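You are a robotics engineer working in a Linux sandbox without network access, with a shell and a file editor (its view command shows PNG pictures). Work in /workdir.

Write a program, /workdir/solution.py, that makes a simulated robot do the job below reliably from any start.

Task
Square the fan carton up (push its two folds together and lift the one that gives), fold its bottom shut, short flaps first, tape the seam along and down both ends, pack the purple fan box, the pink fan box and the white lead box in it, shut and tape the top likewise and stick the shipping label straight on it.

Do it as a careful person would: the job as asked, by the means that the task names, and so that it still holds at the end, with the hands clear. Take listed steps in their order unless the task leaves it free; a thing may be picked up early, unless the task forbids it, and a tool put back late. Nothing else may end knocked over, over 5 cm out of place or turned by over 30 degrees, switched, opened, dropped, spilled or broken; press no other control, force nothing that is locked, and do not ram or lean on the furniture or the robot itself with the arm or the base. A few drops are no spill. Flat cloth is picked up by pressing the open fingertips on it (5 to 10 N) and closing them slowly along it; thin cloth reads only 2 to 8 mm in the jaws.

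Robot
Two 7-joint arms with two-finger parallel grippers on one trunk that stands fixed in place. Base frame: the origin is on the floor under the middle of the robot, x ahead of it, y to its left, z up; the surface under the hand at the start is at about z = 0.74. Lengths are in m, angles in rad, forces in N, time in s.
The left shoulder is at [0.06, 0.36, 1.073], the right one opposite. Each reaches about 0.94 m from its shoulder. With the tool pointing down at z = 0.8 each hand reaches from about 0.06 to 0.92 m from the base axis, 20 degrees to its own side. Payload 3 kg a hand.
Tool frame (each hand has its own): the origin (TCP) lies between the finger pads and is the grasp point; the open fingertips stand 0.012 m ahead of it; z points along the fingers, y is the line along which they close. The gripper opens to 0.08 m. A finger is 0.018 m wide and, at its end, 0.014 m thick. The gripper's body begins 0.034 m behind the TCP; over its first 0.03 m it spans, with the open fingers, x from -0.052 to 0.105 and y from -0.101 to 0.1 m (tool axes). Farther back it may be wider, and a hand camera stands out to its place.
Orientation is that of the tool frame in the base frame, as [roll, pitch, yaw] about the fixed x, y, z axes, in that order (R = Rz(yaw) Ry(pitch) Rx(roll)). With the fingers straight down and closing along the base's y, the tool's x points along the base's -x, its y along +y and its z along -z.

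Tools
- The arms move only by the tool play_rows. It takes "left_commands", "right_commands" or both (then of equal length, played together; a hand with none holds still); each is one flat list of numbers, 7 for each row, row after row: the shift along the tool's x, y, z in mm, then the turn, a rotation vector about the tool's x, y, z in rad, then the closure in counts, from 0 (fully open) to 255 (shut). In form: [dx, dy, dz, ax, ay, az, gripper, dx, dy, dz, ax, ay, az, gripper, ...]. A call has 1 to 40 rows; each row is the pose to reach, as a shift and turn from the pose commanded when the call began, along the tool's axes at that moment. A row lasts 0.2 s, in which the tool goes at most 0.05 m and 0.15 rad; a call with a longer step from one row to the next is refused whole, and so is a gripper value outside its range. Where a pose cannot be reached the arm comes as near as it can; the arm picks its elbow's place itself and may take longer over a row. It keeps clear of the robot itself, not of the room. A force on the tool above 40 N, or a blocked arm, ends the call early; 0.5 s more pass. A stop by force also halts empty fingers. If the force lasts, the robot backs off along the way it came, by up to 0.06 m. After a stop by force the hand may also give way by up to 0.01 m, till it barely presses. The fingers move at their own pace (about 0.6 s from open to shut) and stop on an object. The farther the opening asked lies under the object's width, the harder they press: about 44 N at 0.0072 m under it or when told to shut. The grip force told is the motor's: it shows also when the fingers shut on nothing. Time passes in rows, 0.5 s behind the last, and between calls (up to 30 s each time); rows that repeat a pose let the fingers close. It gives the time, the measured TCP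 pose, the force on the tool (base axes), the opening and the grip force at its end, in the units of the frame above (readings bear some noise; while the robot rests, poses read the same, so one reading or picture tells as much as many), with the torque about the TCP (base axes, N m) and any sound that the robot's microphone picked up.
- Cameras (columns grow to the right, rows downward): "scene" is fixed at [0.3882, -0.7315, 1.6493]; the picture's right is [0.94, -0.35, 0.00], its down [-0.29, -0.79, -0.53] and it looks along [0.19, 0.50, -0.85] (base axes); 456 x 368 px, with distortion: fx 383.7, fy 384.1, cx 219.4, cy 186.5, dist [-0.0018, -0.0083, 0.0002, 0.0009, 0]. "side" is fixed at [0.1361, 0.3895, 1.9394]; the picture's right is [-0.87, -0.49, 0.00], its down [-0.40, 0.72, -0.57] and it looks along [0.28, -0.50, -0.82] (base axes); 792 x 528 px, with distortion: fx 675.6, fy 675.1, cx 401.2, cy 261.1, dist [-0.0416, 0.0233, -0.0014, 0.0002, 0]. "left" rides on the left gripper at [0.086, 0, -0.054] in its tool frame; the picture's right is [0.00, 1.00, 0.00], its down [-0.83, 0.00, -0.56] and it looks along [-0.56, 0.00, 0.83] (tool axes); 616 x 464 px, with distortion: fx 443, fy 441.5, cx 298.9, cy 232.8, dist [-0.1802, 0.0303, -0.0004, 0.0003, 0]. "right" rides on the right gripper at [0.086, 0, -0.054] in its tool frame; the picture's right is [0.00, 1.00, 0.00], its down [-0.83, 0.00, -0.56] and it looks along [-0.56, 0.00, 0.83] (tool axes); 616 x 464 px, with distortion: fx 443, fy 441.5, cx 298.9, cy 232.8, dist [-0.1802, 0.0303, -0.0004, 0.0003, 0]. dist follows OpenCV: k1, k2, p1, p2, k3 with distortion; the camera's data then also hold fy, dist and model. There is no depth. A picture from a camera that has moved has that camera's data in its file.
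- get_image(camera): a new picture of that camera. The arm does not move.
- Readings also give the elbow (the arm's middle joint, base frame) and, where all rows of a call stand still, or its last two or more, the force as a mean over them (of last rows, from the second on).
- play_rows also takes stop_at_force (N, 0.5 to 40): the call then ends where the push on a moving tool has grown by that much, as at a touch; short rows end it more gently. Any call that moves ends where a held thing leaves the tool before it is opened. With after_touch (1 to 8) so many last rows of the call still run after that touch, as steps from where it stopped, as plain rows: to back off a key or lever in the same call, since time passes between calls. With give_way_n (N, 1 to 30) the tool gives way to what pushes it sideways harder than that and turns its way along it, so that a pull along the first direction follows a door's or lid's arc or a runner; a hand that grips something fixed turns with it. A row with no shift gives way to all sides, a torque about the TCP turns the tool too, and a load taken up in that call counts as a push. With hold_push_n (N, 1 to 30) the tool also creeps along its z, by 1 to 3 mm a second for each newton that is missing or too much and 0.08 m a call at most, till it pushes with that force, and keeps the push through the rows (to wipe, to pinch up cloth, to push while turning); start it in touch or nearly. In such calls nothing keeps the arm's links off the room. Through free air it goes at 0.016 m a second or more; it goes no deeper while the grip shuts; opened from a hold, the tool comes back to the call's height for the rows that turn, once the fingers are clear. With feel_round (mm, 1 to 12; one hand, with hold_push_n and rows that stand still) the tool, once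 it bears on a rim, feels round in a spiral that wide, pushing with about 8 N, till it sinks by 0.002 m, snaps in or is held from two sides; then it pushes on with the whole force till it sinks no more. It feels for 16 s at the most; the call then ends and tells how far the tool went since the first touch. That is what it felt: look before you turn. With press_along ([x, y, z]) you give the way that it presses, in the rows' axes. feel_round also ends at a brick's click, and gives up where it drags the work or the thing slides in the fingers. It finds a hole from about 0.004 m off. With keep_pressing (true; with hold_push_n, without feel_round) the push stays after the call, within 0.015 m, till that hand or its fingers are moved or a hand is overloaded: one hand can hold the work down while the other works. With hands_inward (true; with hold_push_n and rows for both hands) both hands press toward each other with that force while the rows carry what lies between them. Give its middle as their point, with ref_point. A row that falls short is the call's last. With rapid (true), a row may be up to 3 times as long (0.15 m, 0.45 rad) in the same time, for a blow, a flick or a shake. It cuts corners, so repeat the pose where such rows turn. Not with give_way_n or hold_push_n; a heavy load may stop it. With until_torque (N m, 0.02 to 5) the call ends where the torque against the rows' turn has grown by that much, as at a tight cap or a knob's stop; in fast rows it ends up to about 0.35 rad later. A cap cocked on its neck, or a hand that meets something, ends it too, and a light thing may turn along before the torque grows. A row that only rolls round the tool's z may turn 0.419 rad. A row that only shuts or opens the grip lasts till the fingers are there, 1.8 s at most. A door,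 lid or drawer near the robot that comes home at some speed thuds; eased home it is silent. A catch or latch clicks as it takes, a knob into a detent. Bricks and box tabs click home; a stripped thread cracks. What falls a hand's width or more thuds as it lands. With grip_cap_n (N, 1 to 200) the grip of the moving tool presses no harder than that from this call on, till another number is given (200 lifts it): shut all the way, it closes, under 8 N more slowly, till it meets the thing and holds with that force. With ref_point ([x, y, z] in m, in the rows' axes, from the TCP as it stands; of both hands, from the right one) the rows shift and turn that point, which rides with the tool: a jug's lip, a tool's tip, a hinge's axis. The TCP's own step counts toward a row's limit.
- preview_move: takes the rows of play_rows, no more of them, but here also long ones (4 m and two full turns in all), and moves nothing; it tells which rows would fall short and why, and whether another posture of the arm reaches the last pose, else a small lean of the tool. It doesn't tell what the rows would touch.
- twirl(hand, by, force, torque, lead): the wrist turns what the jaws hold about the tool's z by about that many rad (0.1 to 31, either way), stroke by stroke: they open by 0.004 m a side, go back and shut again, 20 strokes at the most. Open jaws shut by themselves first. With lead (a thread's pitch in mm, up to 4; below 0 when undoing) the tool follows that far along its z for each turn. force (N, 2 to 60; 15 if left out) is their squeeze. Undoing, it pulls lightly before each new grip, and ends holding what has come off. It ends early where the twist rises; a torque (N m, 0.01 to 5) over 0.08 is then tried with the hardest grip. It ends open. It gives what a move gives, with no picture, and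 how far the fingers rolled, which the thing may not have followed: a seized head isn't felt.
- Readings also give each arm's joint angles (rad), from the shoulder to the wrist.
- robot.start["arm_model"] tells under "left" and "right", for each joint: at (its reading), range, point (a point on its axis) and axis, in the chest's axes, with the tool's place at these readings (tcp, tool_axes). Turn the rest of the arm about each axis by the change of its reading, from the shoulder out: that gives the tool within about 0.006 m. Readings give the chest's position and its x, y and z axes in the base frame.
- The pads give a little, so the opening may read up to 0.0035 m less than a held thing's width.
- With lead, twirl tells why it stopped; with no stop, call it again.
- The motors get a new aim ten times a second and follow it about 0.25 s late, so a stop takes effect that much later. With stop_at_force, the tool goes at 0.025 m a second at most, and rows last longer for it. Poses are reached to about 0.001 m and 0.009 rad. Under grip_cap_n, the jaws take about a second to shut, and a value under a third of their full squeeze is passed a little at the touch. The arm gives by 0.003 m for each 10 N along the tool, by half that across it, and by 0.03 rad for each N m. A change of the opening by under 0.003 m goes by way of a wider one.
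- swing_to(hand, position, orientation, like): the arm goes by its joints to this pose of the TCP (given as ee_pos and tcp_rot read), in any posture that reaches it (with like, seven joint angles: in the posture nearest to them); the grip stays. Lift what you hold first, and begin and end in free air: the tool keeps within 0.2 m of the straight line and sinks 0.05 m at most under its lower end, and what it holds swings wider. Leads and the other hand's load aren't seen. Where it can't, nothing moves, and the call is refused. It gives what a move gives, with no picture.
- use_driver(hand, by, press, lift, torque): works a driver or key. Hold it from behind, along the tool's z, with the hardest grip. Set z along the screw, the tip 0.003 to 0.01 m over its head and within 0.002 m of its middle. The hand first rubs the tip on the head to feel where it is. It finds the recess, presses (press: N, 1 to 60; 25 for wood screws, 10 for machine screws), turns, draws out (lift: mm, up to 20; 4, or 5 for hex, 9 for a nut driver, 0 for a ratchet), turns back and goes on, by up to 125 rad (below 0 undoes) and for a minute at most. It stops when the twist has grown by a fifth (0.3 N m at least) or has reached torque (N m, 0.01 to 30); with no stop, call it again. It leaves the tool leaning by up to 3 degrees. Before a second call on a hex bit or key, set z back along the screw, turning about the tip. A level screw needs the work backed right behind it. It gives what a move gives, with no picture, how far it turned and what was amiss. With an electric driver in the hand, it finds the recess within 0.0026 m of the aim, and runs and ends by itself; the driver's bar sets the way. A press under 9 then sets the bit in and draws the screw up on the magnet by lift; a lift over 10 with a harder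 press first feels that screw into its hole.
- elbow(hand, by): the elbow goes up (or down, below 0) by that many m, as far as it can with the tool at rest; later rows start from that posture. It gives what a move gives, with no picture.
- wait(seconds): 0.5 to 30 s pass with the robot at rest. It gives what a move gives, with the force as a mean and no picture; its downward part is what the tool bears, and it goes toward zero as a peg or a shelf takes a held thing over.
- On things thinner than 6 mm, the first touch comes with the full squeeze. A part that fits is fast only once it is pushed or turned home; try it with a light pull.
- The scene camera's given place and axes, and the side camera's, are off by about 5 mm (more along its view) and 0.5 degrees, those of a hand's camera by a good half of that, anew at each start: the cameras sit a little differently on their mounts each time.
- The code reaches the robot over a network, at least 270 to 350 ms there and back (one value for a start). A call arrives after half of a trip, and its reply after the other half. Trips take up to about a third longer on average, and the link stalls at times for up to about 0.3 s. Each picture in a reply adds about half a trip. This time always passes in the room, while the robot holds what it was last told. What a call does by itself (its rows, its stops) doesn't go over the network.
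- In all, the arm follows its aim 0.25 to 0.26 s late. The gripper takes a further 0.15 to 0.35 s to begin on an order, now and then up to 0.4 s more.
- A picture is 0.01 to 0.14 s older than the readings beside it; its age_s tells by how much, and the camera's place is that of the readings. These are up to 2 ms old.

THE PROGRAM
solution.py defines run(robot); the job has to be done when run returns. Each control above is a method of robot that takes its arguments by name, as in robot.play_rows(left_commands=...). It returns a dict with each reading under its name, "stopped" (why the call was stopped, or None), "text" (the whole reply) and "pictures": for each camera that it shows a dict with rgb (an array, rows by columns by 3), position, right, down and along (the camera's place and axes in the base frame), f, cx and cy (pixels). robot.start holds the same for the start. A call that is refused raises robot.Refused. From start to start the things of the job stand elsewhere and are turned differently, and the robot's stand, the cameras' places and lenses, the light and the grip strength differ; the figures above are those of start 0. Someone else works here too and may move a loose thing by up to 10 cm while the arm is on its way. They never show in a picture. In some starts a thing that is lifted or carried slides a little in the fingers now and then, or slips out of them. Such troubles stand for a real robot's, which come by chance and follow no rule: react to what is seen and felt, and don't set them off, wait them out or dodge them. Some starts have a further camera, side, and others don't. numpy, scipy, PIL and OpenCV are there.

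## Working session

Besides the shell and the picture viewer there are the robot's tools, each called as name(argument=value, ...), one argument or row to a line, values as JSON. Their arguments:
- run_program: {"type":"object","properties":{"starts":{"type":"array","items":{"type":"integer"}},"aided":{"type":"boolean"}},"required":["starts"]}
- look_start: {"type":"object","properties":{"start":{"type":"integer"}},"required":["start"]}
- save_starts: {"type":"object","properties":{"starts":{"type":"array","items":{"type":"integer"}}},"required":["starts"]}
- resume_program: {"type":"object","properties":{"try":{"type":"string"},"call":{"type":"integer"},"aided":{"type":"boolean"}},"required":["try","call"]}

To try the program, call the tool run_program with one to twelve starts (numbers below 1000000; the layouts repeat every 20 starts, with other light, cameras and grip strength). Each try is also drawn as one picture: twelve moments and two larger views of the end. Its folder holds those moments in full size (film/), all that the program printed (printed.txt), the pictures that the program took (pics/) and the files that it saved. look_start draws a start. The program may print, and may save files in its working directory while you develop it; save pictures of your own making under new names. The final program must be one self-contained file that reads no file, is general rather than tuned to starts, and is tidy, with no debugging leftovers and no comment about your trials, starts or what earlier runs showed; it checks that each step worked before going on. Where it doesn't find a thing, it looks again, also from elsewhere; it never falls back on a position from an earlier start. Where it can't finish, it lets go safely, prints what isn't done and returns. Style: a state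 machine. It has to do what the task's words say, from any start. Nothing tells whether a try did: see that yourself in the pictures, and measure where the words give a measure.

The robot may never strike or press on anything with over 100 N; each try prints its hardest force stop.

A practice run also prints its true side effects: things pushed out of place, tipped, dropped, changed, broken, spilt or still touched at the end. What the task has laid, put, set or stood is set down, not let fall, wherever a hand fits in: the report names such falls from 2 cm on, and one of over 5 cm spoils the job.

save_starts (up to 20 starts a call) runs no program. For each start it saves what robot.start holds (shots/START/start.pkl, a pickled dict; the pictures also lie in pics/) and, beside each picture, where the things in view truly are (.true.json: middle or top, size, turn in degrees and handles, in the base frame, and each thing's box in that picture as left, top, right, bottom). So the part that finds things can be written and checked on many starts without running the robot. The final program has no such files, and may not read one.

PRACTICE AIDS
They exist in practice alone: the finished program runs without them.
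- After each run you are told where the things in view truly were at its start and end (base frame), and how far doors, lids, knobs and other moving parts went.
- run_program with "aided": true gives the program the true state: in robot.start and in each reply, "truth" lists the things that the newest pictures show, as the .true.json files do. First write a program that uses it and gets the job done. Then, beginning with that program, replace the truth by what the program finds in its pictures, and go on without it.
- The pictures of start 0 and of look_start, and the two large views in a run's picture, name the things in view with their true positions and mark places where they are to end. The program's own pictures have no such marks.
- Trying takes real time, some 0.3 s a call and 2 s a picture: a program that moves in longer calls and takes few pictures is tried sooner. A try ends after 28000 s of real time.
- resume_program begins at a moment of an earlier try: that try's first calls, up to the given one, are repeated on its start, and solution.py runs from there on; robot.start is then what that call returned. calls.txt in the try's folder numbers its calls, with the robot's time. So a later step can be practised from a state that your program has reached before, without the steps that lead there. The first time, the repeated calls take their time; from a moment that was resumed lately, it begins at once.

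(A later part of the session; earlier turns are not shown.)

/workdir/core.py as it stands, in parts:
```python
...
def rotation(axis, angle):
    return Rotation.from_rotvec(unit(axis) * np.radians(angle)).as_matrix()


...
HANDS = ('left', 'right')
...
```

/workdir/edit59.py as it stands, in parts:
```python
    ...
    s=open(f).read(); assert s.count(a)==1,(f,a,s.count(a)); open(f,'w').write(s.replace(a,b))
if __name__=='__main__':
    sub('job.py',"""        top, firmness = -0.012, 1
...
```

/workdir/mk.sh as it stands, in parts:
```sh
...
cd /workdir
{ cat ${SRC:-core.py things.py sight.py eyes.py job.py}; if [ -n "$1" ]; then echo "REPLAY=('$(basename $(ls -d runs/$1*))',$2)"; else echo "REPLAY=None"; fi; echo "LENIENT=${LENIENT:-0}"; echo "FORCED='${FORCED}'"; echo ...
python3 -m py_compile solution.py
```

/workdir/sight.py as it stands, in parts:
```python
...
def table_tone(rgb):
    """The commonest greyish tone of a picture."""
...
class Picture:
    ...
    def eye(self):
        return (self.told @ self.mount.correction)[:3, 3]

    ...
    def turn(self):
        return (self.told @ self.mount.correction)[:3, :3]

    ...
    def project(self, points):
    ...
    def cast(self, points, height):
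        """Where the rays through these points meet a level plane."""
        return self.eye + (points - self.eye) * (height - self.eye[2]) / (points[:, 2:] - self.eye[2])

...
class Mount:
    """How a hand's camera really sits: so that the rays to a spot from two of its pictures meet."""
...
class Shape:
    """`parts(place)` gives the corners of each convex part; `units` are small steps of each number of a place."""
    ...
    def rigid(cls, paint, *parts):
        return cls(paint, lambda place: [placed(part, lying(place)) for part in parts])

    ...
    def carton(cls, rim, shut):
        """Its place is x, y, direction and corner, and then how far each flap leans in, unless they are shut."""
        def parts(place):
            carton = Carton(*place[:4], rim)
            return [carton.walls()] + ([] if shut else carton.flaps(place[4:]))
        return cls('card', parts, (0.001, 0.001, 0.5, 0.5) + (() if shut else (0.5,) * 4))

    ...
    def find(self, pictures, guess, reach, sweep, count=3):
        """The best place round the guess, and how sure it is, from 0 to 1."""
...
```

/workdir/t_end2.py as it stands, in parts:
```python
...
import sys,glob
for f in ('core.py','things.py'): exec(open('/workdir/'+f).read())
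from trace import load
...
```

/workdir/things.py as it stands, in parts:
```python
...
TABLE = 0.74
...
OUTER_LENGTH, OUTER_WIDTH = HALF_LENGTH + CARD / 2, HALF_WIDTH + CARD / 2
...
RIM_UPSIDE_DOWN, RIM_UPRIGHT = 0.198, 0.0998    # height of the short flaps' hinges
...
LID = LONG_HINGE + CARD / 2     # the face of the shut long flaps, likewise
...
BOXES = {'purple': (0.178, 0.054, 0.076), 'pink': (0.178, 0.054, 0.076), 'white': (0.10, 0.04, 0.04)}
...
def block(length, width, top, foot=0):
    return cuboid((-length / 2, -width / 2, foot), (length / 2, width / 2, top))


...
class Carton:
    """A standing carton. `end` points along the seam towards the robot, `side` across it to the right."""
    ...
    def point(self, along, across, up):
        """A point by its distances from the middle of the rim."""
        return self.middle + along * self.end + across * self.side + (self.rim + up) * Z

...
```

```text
start 418: the program ran to its end; ended at 1185 s after 496 calls; force stops 0; side effects: none; picture: runs/060_start418/film.png
truly, at the start (base frame, m): fan carton middle [0.609, -0.168, 0.742], turned -99.0 degrees; purple fan box middle [0.529, 0.094, 0.778], turned -85.0 degrees; fan carton inside top [0.565, -0.161, 0.843], turned -99.0 degrees; pink fan box middle [0.525, 0.248, 0.778], turned 111.0 degrees; white lead box middle [0.631, 0.012, 0.76], turned -84.0 degrees; shipping label middle [0.759, 0.04, 0.815], turned -107.0 degrees; new impeller middle [0.573, 0.415, 0.752], turned -90.0 degrees; red scrap tray middle [0.698, 0.375, 0.755], turned -90.0 degrees; fan carton back wall middle [0.579, -0.365, 0.753], turned to 178.0 degrees (shut 90.0, open 0.0); fan carton left wall middle [0.612, -0.148, 0.749], turned to 2.0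 degrees (shut 90.0, open 0.0); fan carton left bottom flap middle [0.516, -0.133, 0.749], turned to 0.0 degrees (shut 90.0, open 0.0); fan carton back bottom flap middle [0.478, -0.35, 0.753], turned to 0.0 degrees (shut 90.0, open 0.0); fan carton front bottom flap middle [0.509, -0.152, 0.742], turned to 0.0 degrees (shut 90.0, open 0.0); label feeder middle [0.784, 0.032, 0.777], turned -107.0 degrees; fan carton right wall middle [0.576, -0.385, 0.745], turned to 2.0 degrees (shut 90.0, open 0.0); fan carton right bottom flap middle [0.479, -0.37, 0.745], turned to -0.0 degrees (shut 90.0, open 0.0)
truly, at the end (base frame, m): fan carton middle [0.506, -0.05, 0.792], turned 21.0 degrees; purple fan box middle [0.629, -0.112, 0.785], turned 21.0 degrees; fan carton inside top [0.542, -0.145, 0.748], turned 21.0 degrees; pink fan box middle [0.462, -0.175, 0.785], turned -159.0 degrees; white lead box middle [0.544, -0.142, 0.763], turned 22.0 degrees; shipping label middle [0.522, -0.101, 0.845], turned -67.0 degrees; fan carton back top flap middle [0.565, -0.191, 0.843], turned to 89.6 degrees (shut 90.0, open 0.0); fan carton front top flap middle [0.524, -0.097, 0.843], turned to 90.0 degrees (shut 90.0, open 0.0); fan carton left top flap middle [0.478, -0.169, 0.839], turned to 89.8 degrees (shut 90.0, open 0.0); fan carton right top flap middle [0.611, -0.119, 0.839], turned to 89.8 degrees (shut 90.0, open 0.0); fan carton back wall middle [0.583, -0.238, 0.792], turned to 91.2 degrees (shut 90.0, open 0.0); fan carton left wall middle [0.431, -0.188, 0.792], turned to 88.8 degrees (shut 90.0, open 0.0)
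truly, parts that move: fan carton back wall turns from 90 (shut) to 0 (open) degrees: 178 at the start, 45 to 178 on the way, 91.2 at the end; fan carton left wall turns from 90 (shut) to 0 (open) degrees: 2 at the start, 2 to 135 on the way, 88.8 at the end; fan carton left bottom flap turns from 90 (shut) to 0 (open) degrees: 0 at the start, 0 to 95.3 on the way, 89.8 at the end; fan carton back bottom flap turns from 90 (shut) to 0 (open) degrees: 0 at the start, -19.5 to 90.2 on the way, 90 at the end; fan carton front bottom flap turns from 90 (shut) to 0 (open) degrees: 0 at the start, -0.1 to 90.2 on the way, 90 at the end; fan carton right wall turns from 90 (shut) to 0 (open) degrees: 2 at the start, 2 to 135 on the way, 88.8 at the end; fan carton right bottom flap turns from 90 (shut) to 0 (open) degrees: -0 at the start, -0 to 94.8 on the way, 89.8 at the end; fan carton back top flap turns from 90 (shut) to 0 (open) degrees: 0 at the start, -17.1 to 90.2 on the way, 89.6 at the end
survey
make_room
stand_up
check_standing
square
fold_short
fold_long
fetch_gun
start_tape
run_tape
end_tape
return_gun
check_tape
turn_over
check_turned
pack
check_box
pack
check_box
pack
check_box
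square
fold_short
fold_long
fetch_gun
start_tape
run_tape
end_tape
return_gun
check_tape
face_feeder
label
press_label
check_label
All done.

start 417: the program ran to its end; ended at 1207 s after 530 calls; force stops 0; side effects: none; picture: runs/060_start417/film.png
truly, at the start (base frame, m): fan carton middle [0.695, -0.16, 0.742], turned -83.0 degrees; purple fan box middle [0.652, 0.084, 0.778], turned -91.0 degrees; fan carton inside top [0.651, -0.165, 0.843], turned -83.0 degrees; pink fan box middle [0.638, 0.204, 0.778], turned 79.0 degrees; white lead box middle [0.663, 0.016, 0.76], turned -89.0 degrees; shipping label middle [0.828, 0.038, 0.815], turned -94.0 degrees; fan carton left bottom flap middle [0.596, -0.152, 0.749], turned to 0.0 degrees (shut 90.0, open 0.0); fan carton front bottom flap middle [0.594, -0.172, 0.742], turned to 0.0 degrees (shut 90.0, open 0.0); new impeller middle [0.673, 0.415, 0.752], turned -90.0 degrees; fan carton back bottom flap middle [0.62, -0.371, 0.753], turned to 0.0 degrees (shut 90.0, open 0.0); fan carton left wall middle [0.692, -0.14, 0.749], turned to 2.0 degrees (shut 90.0, open 0.0); fan carton right bottom flap middle [0.626, -0.39, 0.745], turned to -0.0 degrees (shut 90.0, open 0.0); broken impeller middle [0.593, 0.495, 0.752], turned -90.0 degrees; fan carton back wall middle [0.72, -0.358, 0.753], turned to 178.0 degrees (shut 90.0, open 0.0); red scrap tray middle [0.798, 0.375, 0.755], turned -90.0 degrees; fan carton right wall middle [0.723, -0.378, 0.745], turned to 2.0 degrees (shut 90.0, open 0.0)
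truly, at the end (base frame, m): fan carton middle [0.617, -0.046, 0.792], turned 6.0 degrees; purple fan box middle [0.719, -0.139, 0.785], turned 7.0 degrees; fan carton inside top [0.628, -0.148, 0.748], turned 6.0 degrees; pink fan box middle [0.544, -0.161, 0.785], turned -171.0 degrees; white lead box middle [0.631, -0.147, 0.765], turned 8.0 degrees; shipping label middle [0.62, -0.1, 0.845], turned -83.0 degrees; fan carton back top flap middle [0.638, -0.198, 0.843], turned to 89.5 degrees (shut 90.0, open 0.0); fan carton left top flap middle [0.559, -0.154, 0.839], turned to 89.8 degrees (shut 90.0, open 0.0); fan carton front top flap middle [0.622, -0.097, 0.843], turned to 90.0 degrees (shut 90.0, open 0.0); fan carton right top flap middle [0.701, -0.141, 0.839], turned to 89.8 degrees (shut 90.0, open 0.0); fan carton back wall middle [0.643, -0.248, 0.792], turned to 91.3 degrees (shut 90.0, open 0.0); fan carton left wall middle [0.509, -0.161, 0.792], turned to 88.7 degrees (shut 90.0, open 0.0)
truly, parts that move: fan carton left bottom flap turns from 90 (shut) to 0 (open) degrees: 0 at the start, 0 to 95.9 on the way, 89.8 at the end; fan carton front bottom flap turns from 90 (shut) to 0 (open) degrees: 0 at the start, 0 to 90.2 on the way, 90 at the end; fan carton back bottom flap turns from 90 (shut) to 0 (open) degrees: 0 at the start, -18.5 to 90.2 on the way, 90 at the end; fan carton left wall turns from 90 (shut) to 0 (open) degrees: 2 at the start, 2 to 135 on the way, 88.7 at the end; fan carton right bottom flap turns from 90 (shut) to 0 (open) degrees: -0 at the start, -0 to 94.7 on the way, 89.8 at the end; fan carton back wall turns from 90 (shut) to 0 (open) degrees: 178 at the start, 45 to 178 on the way, 91.3 at the end; fan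 carton right wall turns from 90 (shut) to 0 (open) degrees: 2 at the start, 2 to 135 on the way, 88.7 at the end; fan carton left top flap turns from 90 (shut) to 0 (open) degrees: 0 at the start, 0 to 94.2 on the way, 89.8 at the end
survey
make_room
stand_up
check_standing
square
fold_short
fold_long
fetch_gun
start_tape
run_tape
end_tape
return_gun
check_tape
turn_over
check_turned
pack
check_box
pack
check_box
pack
check_box
square
fold_short
fold_long
fetch_gun
start_tape
run_tape
end_tape
return_gun
check_tape
face_feeder
label
press_label
check_label
All done.

start 401: the program ran to its end; ended at 1329 s after 567 calls; force stops 0; side effects: none; picture: runs/060_start401/film.png
truly, at the start (base frame, m): fan carton middle [0.39, -0.078, 0.742], turned -78.0 degrees; purple fan box middle [0.338, 0.208, 0.778], turned -99.0 degrees; fan carton inside top [0.346, -0.087, 0.844], turned -78.0 degrees; pink fan box middle [0.422, 0.315, 0.778], turned -102.0 degrees; white lead box middle [0.312, 0.112, 0.76], turned -103.0 degrees; shipping label middle [0.54, 0.139, 0.815], turned -84.0 degrees; leaflet middle [0.73, -0.244, 0.873], turned -87.0 degrees; fan carton back top flap middle [0.531, -0.252, 0.753], turned to 0.0 degrees (shut 90.0, open 0.0); fan carton right top flap middle [0.531, -0.273, 0.745], turned to -0.0 degrees (shut 90.0, open 0.0); fan carton back wall middle [0.432, -0.274, 0.753], turned to 178.0 degrees (shut 90.0, open 0.0); label feeder middle [0.566, 0.142, 0.777], turned -84.0 degrees; fan carton right wall middle [0.436, -0.293, 0.745], turned to 2.0 degrees (shut 90.0, open 0.0); red scrap tray middle [0.498, 0.475, 0.755], turned -90.0 degrees; fan carton front top flap middle [0.489, -0.057, 0.742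], turned to 0.0 degrees (shut 90.0, open 0.0); fan carton left top flap middle [0.481, -0.038, 0.749], turned to 0.0 degrees (shut 90.0, open 0.0); fan carton left wall middle [0.386, -0.058, 0.749], turned to 2.0 degrees (shut 90.0, open 0.0)
truly, at the end (base frame, m): fan carton middle [0.405, -0.018, 0.792], turned 0.0 degrees; purple fan box middle [0.496, -0.118, 0.785], turned -179.0 degrees; fan carton inside top [0.404, -0.119, 0.748], turned 0.0 degrees; pink fan box middle [0.316, -0.119, 0.785], turned 3.0 degrees; white lead box middle [0.407, -0.118, 0.763], turned -179.0 degrees; shipping label middle [0.398, -0.069, 0.845], turned -92.0 degrees; fan carton back top flap middle [0.409, -0.17, 0.844], turned to 89.5 degrees (shut 90.0, open 0.0); fan carton front top flap middle [0.405, -0.068, 0.843], turned to 90.0 degrees (shut 90.0, open 0.0); fan carton left top flap middle [0.336, -0.118, 0.839], turned to 89.8 degrees (shut 90.0, open 0.0); fan carton right top flap middle [0.478, -0.121, 0.839], turned to 89.8 degrees (shut 90.0, open 0.0); fan carton back wall middle [0.409, -0.221, 0.792], turned to 91.4 degrees (shut 90.0, open 0.0); fan carton left wall middle [0.285, -0.119, 0.792], turned to 88.6 degrees (shut 90.0, open 0.0)
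truly, parts that move: fan carton back top flap turns from 90 (shut) to 0 (open) degrees: 0 at the start, -16.2 to 90.2 on the way, 89.5 at the end; fan carton right top flap turns from 90 (shut) to 0 (open) degrees: -0 at the start, -0 to 95.7 on the way, 89.8 at the end; fan carton back wall turns from 90 (shut) to 0 (open) degrees: 178 at the start, 45 to 178 on the way, 91.4 at the end; fan carton right wall turns from 90 (shut) to 0 (open) degrees: 2 at the start, 2 to 135 on the way, 88.6 at the end; fan carton front top flap turns from 90 (shut) to 0 (open) degrees: 0 at the start, -1.9 to 90.2 on the way, 90 at the end; fan carton left top flap turns from 90 (shut) to 0 (open) degrees: 0 at the start, -0.2 to 97.1 on the way, 89.8 at the end; fan carton left wall turns from 90 (shut) to 0 (open) degrees: 2 at the start, 2 to 135 on the way, 88.6 at the end; fan carton right bottom flap turns from 90 (shut) to 0 (open) degrees: -0 at the start, -0 to 97.3 on the way, 89.8 at the end
survey
make_room
stand_up
check_standing
square
fold_short
fold_long
fetch_gun
start_tape
run_tape
end_tape
return_gun
check_tape
turn_over
check_turned
pack
  pack failed: a move was cut short: stopped in row 8 (right hand): the held thing left the tool; the commanded pose is now the measured one
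check_box
pack
check_box
pack
check_box
pack
check_box
square
fold_short
fold_long
fetch_gun
start_tape
run_tape
end_tape
return_gun
check_tape
face_feeder
label
press_label
check_label
All done.
```

```bash
cd /workdir; ls runs/060_start403/pics | grep png | tr '\n' ' '; cat runs/060_start403/pics/$(ls runs/060_start403/pics | grep json | tail -1); cat mont.py seq.py; tail -50 runs/060_start403/calls.txt | cut -c1-200
```

```text
000_left.png 000_right.png 000_scene.png 000_side.png 006_left.png 007_right.png 014_left.png 015_right.png 021_right.png 023_right.png 027_right.png 041_left.png 042_right.png 044_left.png 045_right.png 069_left.png 070_right.png 089_left.png 090_right.png 109_left.png 110_right.png 157_right.png 161_right.png 163_right.png 166_right.png 176_right.png 242_left.png 243_right.png 251_right.png 255_right.png 271_left.png 272_right.png 289_left.png 290_right.png 297_right.png 299_right.png 321_left.png 322_right.png 329_right.png 332_right.png 353_left.png 354_right.png 362_right.png 364_right.png 377_left.png 378_right.png 394_left.png 395_right.png 435_right.png 439_right.png 441_right.png 444_right.png 452_right.png 518_left.png 519_right.png 526_right.png 530_right.png 537_left.png 539_left.png 595_left.png 596_right.png {"position": [0.4581, -0.5299, 1.2606], "right": [-0.9962, 0.0879, 0.0034], "down": [0.0737, 0.8139, 0.5762], "along": [0.0479, 0.5742, -0.8173], "f": 443.0, "cx": 298.9, "cy": 232.8, "fy": 441.5, "dist": [-0.1802, 0.0303, -0.0004, 0.0003, 0], "model": "radial", "age_s": 0.018}#!/usr/bin/env python3
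"""mont.py out cols width files..."""
import sys,cv2,numpy as np,os
out,cols,w=sys.argv[1],int(sys.argv[2]),int(sys.argv[3]); ims=[]
if os.path.exists('/workdir/v/'+out+'.jpg'): os.remove('/workdir/v/'+out+'.jpg')
for f in sys.argv[4:]:
    if not os.path.exists(f.split('@')[0].rstrip('~')): continue
    crop=None
    if '@' in f: f,c=f.split('@'); crop=list(map(int,c.split(',')))
    im=cv2.imread(f.rstrip('~'))
    if f.endswith('~'): im=im[::-1,::-1].copy()
    if crop: im=im[crop[1]:crop[3],crop[0]:crop[2]]
    im=cv2.resize(im,(w,int(im.shape[0]*w/im.shape[1])),interpolation=cv2.INTER_AREA if w<im.shape[1] else cv2.INTER_CUBIC)
    cv2.putText(im,os.path.basename(f)[:-4],(3,14),0,0.5,(0,255,255),1); ims.append(im)
h=max(i.shape[0] for i in ims); ims=[np.vstack([i,np.zeros((h-i.shape[0],w,3),np.uint8)]) for i in ims]
while len(ims)%cols: ims.append(np.zeros_like(ims[0]))
cv2.imwrite('/workdir/v/'+out+'.jpg',np.vstack([np.hstack(ims[i:i+cols]) for i in range(0,len(ims),cols)]),[1,92])
import sys,glob
d=glob.glob('/workdir/runs/%s*'%sys.argv[1])[0]; L=[l.split() for l in open(d+'/calls.txt')]
a,b=int(sys.argv[2]),int(sys.argv[3]); o=''
for p,l in zip(L,L[1:]):
    if a<=int(l[0])<=b: o+=('[%s]'%l[0] if int(l[0])%10==0 else '')+{'p':'','s':'S','g':'G','w':'W'}[l[3][0]]+'%.1f '%(float(l[1])-float(p[1]))+' '.join(l[4:])
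print(o)
489 1150.0 s play_rows
490 1153.8 s play_rows
491 1156.8 s play_rows
492 1157.8 s play_rows
493 1162.5 s swing_to
494 1165.7 s play_rows
495 1168.3 s play_rows
496 1169.9 s play_rows
497 1171.3 s play_rows
498 1172.7 s play_rows
499 1174.5 s play_rows
500 1176.4 s play_rows
501 1178.7 s play_rows
502 1179.7 s play_rows
503 1180.7 s play_rows
504 1185.3 s play_rows
505 1186.5 s play_rows
506 1188.0 s swing_to
507 1191.2 s play_rows
508 1193.8 s play_rows
509 1195.5 s play_rows
510 1196.9 s play_rows
511 1198.2 s play_rows
512 1199.4 s play_rows
513 1201.0 s play_rows
514 1202.5 s play_rows
515 1203.7 s play_rows
516 1204.9 s play_rows
517 1206.6 s play_rows
518 1208.0 s play_rows
519 1209.2 s play_rows
520 1210.4 s play_rows
521 1212.1 s play_rows
522 1213.5 s play_rows
523 1214.7 s play_rows
524 1215.9 s play_rows
525 1217.6 s play_rows
526 1219.0 s play_rows
527 1220.2 s play_rows
528 1221.4 s play_rows
529 1223.0 s play_rows
530 1224.4 s play_rows
531 1225.6 s play_rows
532 1226.8 s play_rows
533 1229.8 s play_rows
534 1232.6 s swing_to
535 1234.7 s swing_to
536 1238.0 s play_rows
537 1238.4 s get_image
538 1238.8 s get_image
```

View /workdir/runs/060_start403/film.png

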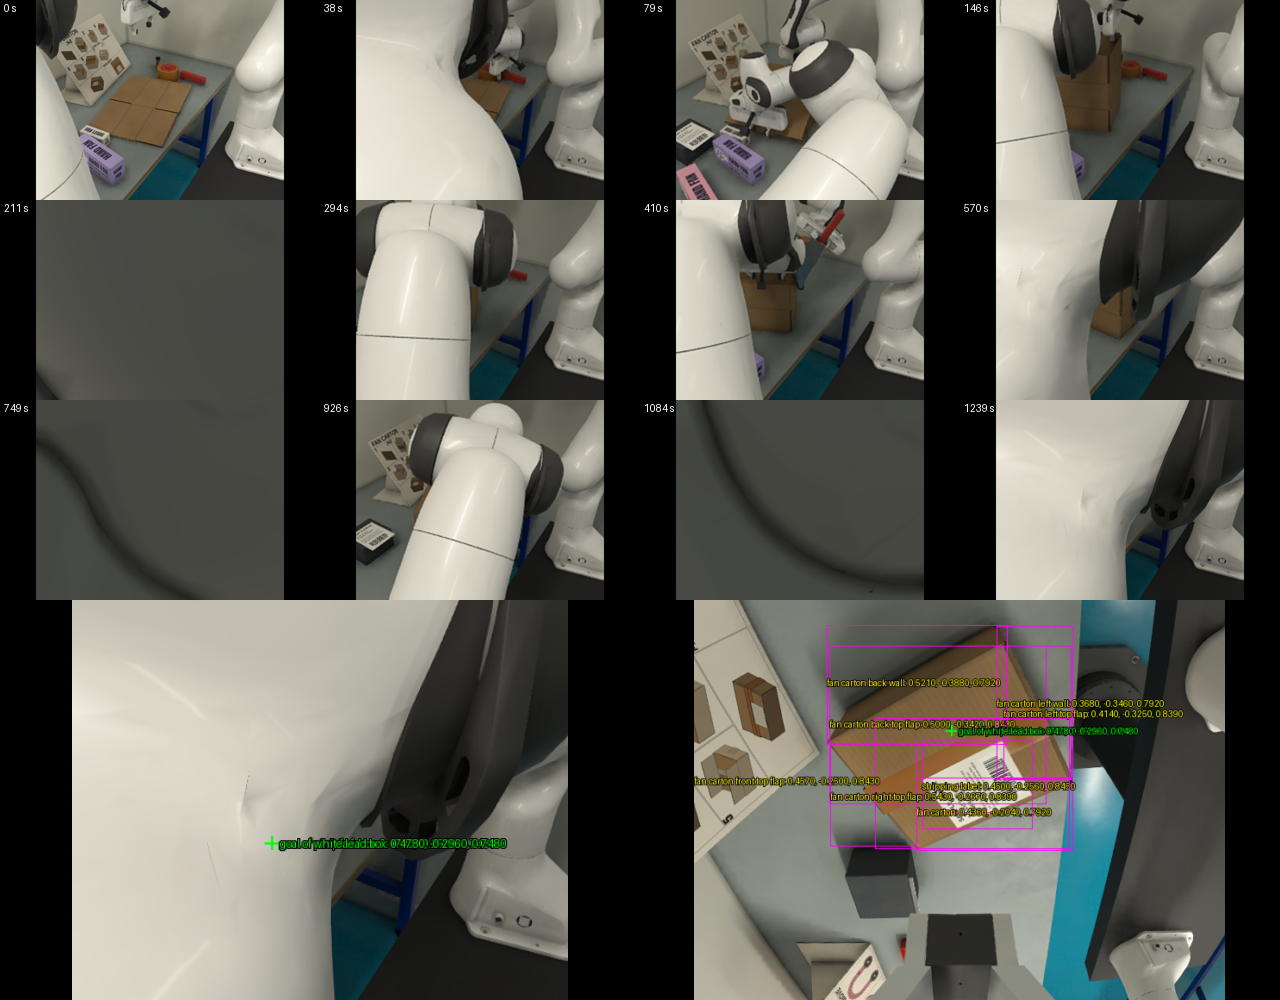

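```bash
cd /workdir && export OMP_NUM_THREADS=1 OPENBLAS_NUM_THREADS=1; cat > t_check.py <<'E'
"""t_check.py RUN.. : unfolded (near wall | lid | far wall) views of both seams and of the end, from pics/ alone -> v/chk.jpg"""
import sys,glob,json
for f in ('core.py','things.py','sight.py'): exec(open('/workdir/'+f).read())
def load(f):
    d=json.load(open(f[:-3]+'json')); d['rgb']=cv2.imread(f)[...,::-1].copy(); return d
def pic(d,grey): p=Picture(d,Mount(),grey,0.08); p.rgb=d['rgb']; return p
S=.001
def view(p,pts): return cv2.remap(p.rgb,*np.moveaxis(p.project(pts).astype(np.float32),-1,0),cv2.INTER_CUBIC)
def norm_(im): return np.clip((im.astype(float)/np.median(im[...,1])-1)*170+110,0,255).astype(np.uint8)
def fit(P,rim):
    aims=[p.cast(np.array([p.eye+rotation(p.turn[:,0],0)@p.turn[:,2]]),TABLE+rim)[0] for p in P]
    pl,s=Shape.carton(rim,True).find(P,[*np.mean(aims,0)[:2],210,90],.15,40); return Carton(*pl,rim)
rows=[]
for run in sys.argv[1:]:
  for d in sorted(glob.glob('/workdir/runs/%s*'%run)):
    F=sorted(glob.glob(d+'/pics/*_left.png')+glob.glob(d+'/pics/*_right.png'),key=lambda f:int(f.split('/')[-1].split('_')[0])); z=[json.load(open(f[:-3]+'json'))['position'][2] for f in F]
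    grey={h:table_tone(load([f for f in F if h in f][1])['rgb']) for h in HANDS}; G=lambda f:pic(load(f),grey['left' if 'left' in f else 'right'])
    ks=[k for k in range(2,len(F)-1) if 'left' in F[k-2] and all('right' in f for f in F[k-1:k+2]) and abs(z[k]-1.24)<.01 and abs(z[k+1]-1.12)<.01]
    row=[]; last={}
    for k in ks: last[RIM_UPSIDE_DOWN if z[k-1]>1.31 else RIM_UPRIGHT]=k
    ac=np.arange(-.06,.06,S)[:,None,None]
    for rim in (RIM_UPSIDE_DOWN,RIM_UPRIGHT):
        if rim not in last: row.append(np.zeros((120,462,3),np.uint8)); continue
        k=last[rim]; P=[G(f) for f in F[k-2:k+2]]; c=fit(P[:2],rim); dn=np.arange(0,.1,S)[:,None]
        w=[norm_(view(p,c.point(s*OUTER_LENGTH,ac,LID-dn))) for p,s in((P[2],1),(P[3],-1))]
        for x in w: x[:6,::10]=255; x[:12,50]=255
        bar=np.zeros((120,3,3),np.uint8)
        row.append(np.hstack([w[0][:,::-1],bar,norm_(view(P[1],c.point(np.arange(.124,-.1235,-S)[:,None],ac,LID))),bar,w[1],bar+255,bar[:,:2]+255,bar+255]))
    P=[G(f) for f in F[-2:]]
    try: c=fit(P,RIM_UPRIGHT); e=view(P[0],c.point(np.arange(.14,-.14,-.002)[:,None],ac*2,LID))
    except Exception: e=np.zeros((120,140,3),np.uint8)
    r=np.hstack(row+[e]); cv2.putText(r,d[-3:],(2,115),0,.5,(255,255,0),1); rows+=[r,np.zeros((4,r.shape[1],3),np.uint8)]
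cv2.imwrite('/workdir/v/chk.jpg',np.vstack(rows)[...,::-1],[1,92])
E
timeout 500 python3 t_check.py 060
```

```text
(no output)
```

View /workdir/v/chk.jpg

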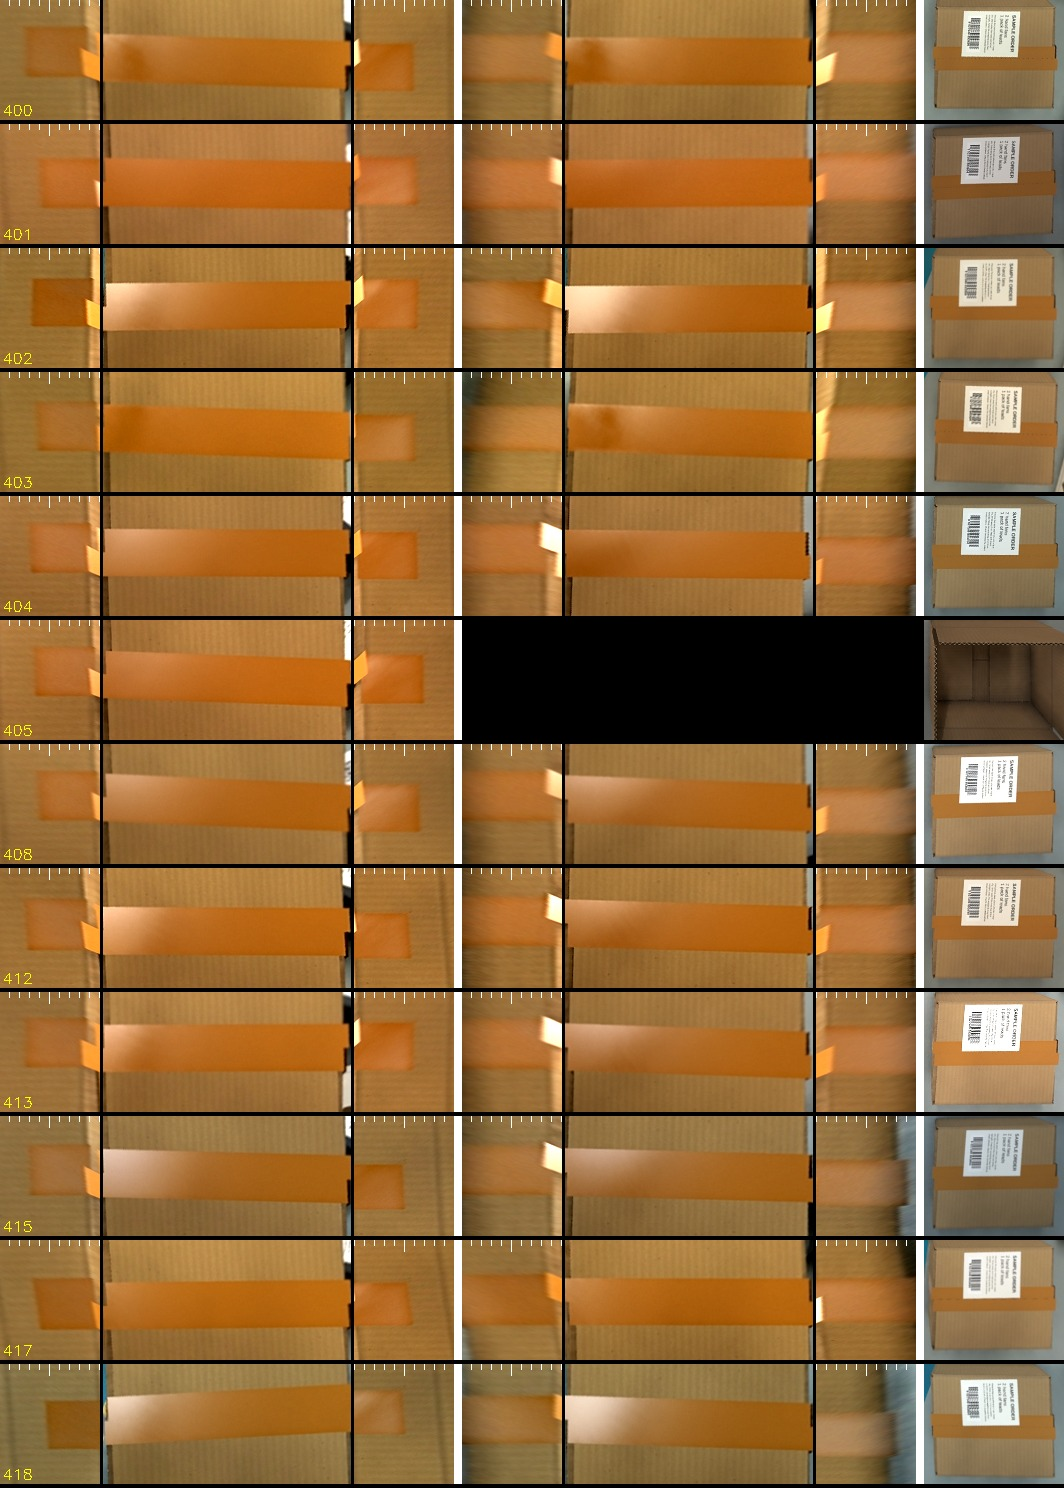

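```bash
cd /workdir && python3 seq.py 060_start403 478 512; python3 seq.py 060_start400 418 455; ls runs/060_start405/pics | grep png | tr '\n' ' ' | cut -c300-1500; P=runs/060_start405/pics; python3 mont.py m 4 380 $(ls $P/*.png | awk -F/ '{split($NF,a,"_"); if (a[1]>=265 && a[1]<=345) print}' | head -12)
```

```text
2.4 S2.7 [480]3.2 G0.3 2.1 G0.3 3.0 1.8 1.2 1.6 5.2 1.4 [490]3.8 3.0 1.0 S4.7 3.2 2.6 1.6 1.4 1.4 1.8 [500]1.9 2.3 1.0 1.0 4.6 1.2 S1.5 3.2 2.6 1.7 [510]1.4 1.3 1.2 
G0.4 3.1 [420]S4.3 1.9 3.1 S2.8 3.4 G0.3 2.4 G0.3 3.3 1.6 [430]2.0 1.6 5.2 1.5 3.4 3.1 1.1 S4.7 3.2 2.7 [440]1.7 1.5 1.8 6.8 4.2 2.9 2.8 S2.1 3.3 2.6 [450]1.6 1.5 1.2 1.2 1.8 1.4 
 212_left.png 213_right.png 221_right.png 225_right.png 241_left.png 242_right.png 259_left.png 260_right.png 268_left.png 270_left.png 283_left.png 284_right.png 291_left.png 296_left.png 300_left.png 304_left.png 308_left.png 313_left.png 317_left.png 321_left.png 325_left.png 329_left.png 334_left.png 338_left.png 342_left.png 346_left.png 350_left.png 355_left.png 359_left.png 363_left.png 373_left.png 374_right.png 381_left.png 385_left.png 389_left.png 394_left.png 396_left.png 401_left.png 405_left.png 409_left.png 413_left.png 416_left.png 427_left.png 428_right.png 436_left.png 440_left.png 444_left.png 448_left.png 450_left.png 455_left.png 459_left.png 464_left.png 468_left.png 472_left.png 476_left.png 480_left.png 482_left.png 487_left.png 492_left.png 496_left.png 505_left.png 506_right.png 514_left.png 518_left.png 522_left.png 526_left.png 528_left.png 533_left.png 537_left.png 541_left.png 546_left.png 550_left.png 554_left.png 558_left.png 562_left.png 566_left.png 570_left.png 572_left.png 585_left.png 586_right.png 593_left.png 597_left.png 602_left.png 606_left.png 608_left.png 613_left.png 617_left.png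 621_left.png 625_left.png 629_left.png 633_left.png 638_lef
```

View /workdir/v/m.jpg

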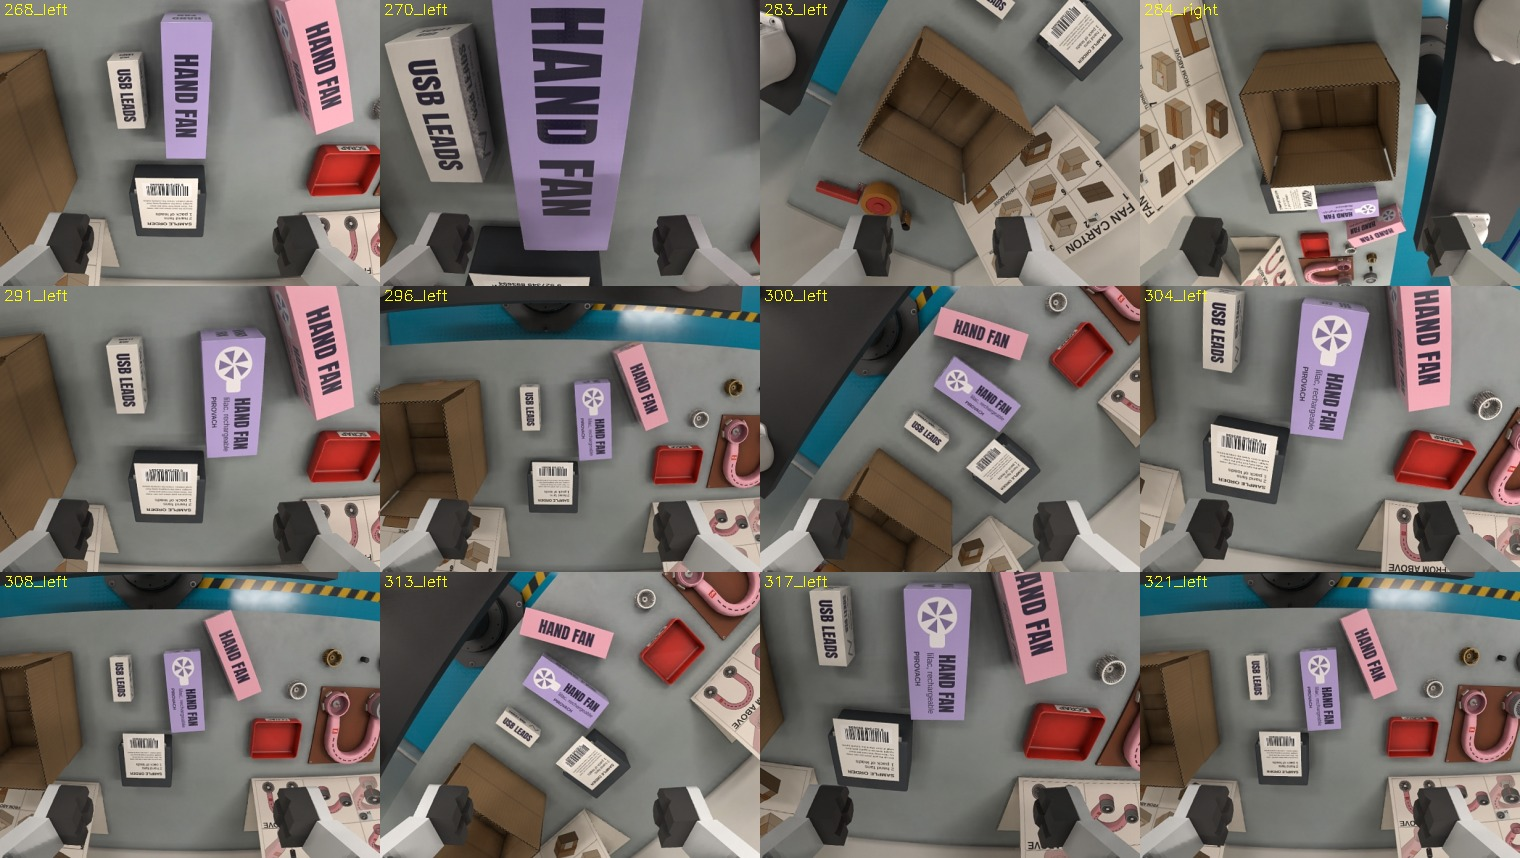

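```bash
cd /workdir && export OMP_NUM_THREADS=1 OPENBLAS_NUM_THREADS=1; cat > t_side.py <<'E'
import sys,glob,json,warnings; warnings.simplefilter('ignore')
for f in ('core.py','things.py','sight.py'): exec(open('/workdir/'+f).read())
np.set_printoptions(precision=4,suppress=True)
def load(f):
    d=json.load(open(f[:-3]+'json')); d['rgb']=cv2.imread(f)[...,::-1].copy(); return d
def P(run,n):
    d=glob.glob('/workdir/runs/%s*'%run)[0]; f=glob.glob(d+'/pics/%03d_*.png'%n)[0]; h='left' if 'left' in f else 'right'
    return Picture(load(f),Mount(),table_tone(load(sorted(glob.glob(d+'/pics/*_%s.png'%h))[1])['rgb']),.074)
def test(run,name,guess,ns,foot=0):
    l,w,h=BOXES[name]
    for n in ns:
        p=P(run,n); o=''
        for size in ((l,w,h+foot,foot),(l,h,w+foot,foot)):
            S=Shape.rigid(name,block(*size)); pl,s=S.find([p],guess,.13,40); o+=' | %s %.2f'%(pl,s)+' un %.2f'%S.fit([p],guess,(0.012, 0.008, 0.005))[1]
        print(run,n,'z%.2f'%p.eye[2],o)
if __name__=='__main__':
    test('060_start405','purple',(.385,.088,180),[268,270])
    test('060_start405','purple',(.426,.15,175),[291,296,300,304,308,317,321,394,396,413,416])
E
timeout 300 python3 t_side.py; ls runs/060_start400/pics | grep png | tr '\n' ' ' | cut -c400-760
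```

```text
060_start405 268 z1.11  | [  0.3858   0.0885 179.7626] 0.96 un 1.00 | [  0.3958   0.0908 186.6086] 0.48 un 0.47
060_start405 270 z0.92  | [  0.3824   0.0872 179.7233] 0.93 un 1.00 | [  0.4158   0.0814 179.7406] 0.67 un 0.40
060_start405 291 z1.11  | [  0.4231   0.1515 176.9091] 0.54 un 0.38 | [  0.4257   0.1517 184.4653] 0.96 un 1.00
060_start405 296 z1.36  | [  0.4241   0.1528 176.2548] 0.55 un 0.41 | [  0.4266   0.1527 184.1334] 0.97 un 0.99
060_start405 300 z1.36  | [  0.4245   0.1521 192.185 ] 0.60 un 0.35 | [  0.4284   0.1517 184.3946] 0.96 un 1.00
060_start405 304 z1.11  | [  0.4277   0.1518 192.5166] 0.50 un 0.33 | [  0.4251   0.1518 184.3071] 0.96 un 0.98
060_start405 308 z1.36  | [  0.4285   0.1523 193.568 ] 0.53 un 0.33 | [  0.4264   0.1528 184.2067] 0.98 un 1.00
060_start405 317 z1.11  | [  0.4277   0.1527 175.3281] 0.46 un 0.31 | [  0.4258   0.1521 184.3947] 0.95 un 0.96
060_start405 321 z1.36  | [  0.4266   0.1522 193.3233] 0.55 un 0.38 | [  0.4268   0.153  184.3305] 0.97 un 1.00
060_start405 394 z1.11  | [  0.427    0.1421 184.726 ] 0.53 un 0.34 | [  0.4255   0.152  184.3119] 0.95 un 0.96
060_start405 396 z0.92  | [  0.3959   0.1494 179.8311] 0.73 un 0.34 | [  0.4224   0.1504 184.4072] 0.95 un 1.00
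060_start405 413 z1.11  | [  0.4098   0.1484 192.2097] 0.45 un 0.31 | [  0.4255   0.1518 184.2798] 0.94 un 0.96
060_start405 416 z0.91  | [  0.3948   0.1495 179.9588] 0.74 un 0.34 | [  0.4219   0.1504 184.4346] 0.95 un 1.00
_left.png 262_right.png 270_right.png 272_right.png 294_left.png 295_right.png 302_right.png 304_right.png 317_left.png 318_right.png 334_left.png 335_right.png 379_right.png 383_right.png 385_right.png 388_right.png 397_right.png 458_left.png 459_right.png 466_right.png 470_right.png 478_left.png 480_left.png 533_left.png 534_right.png 
```

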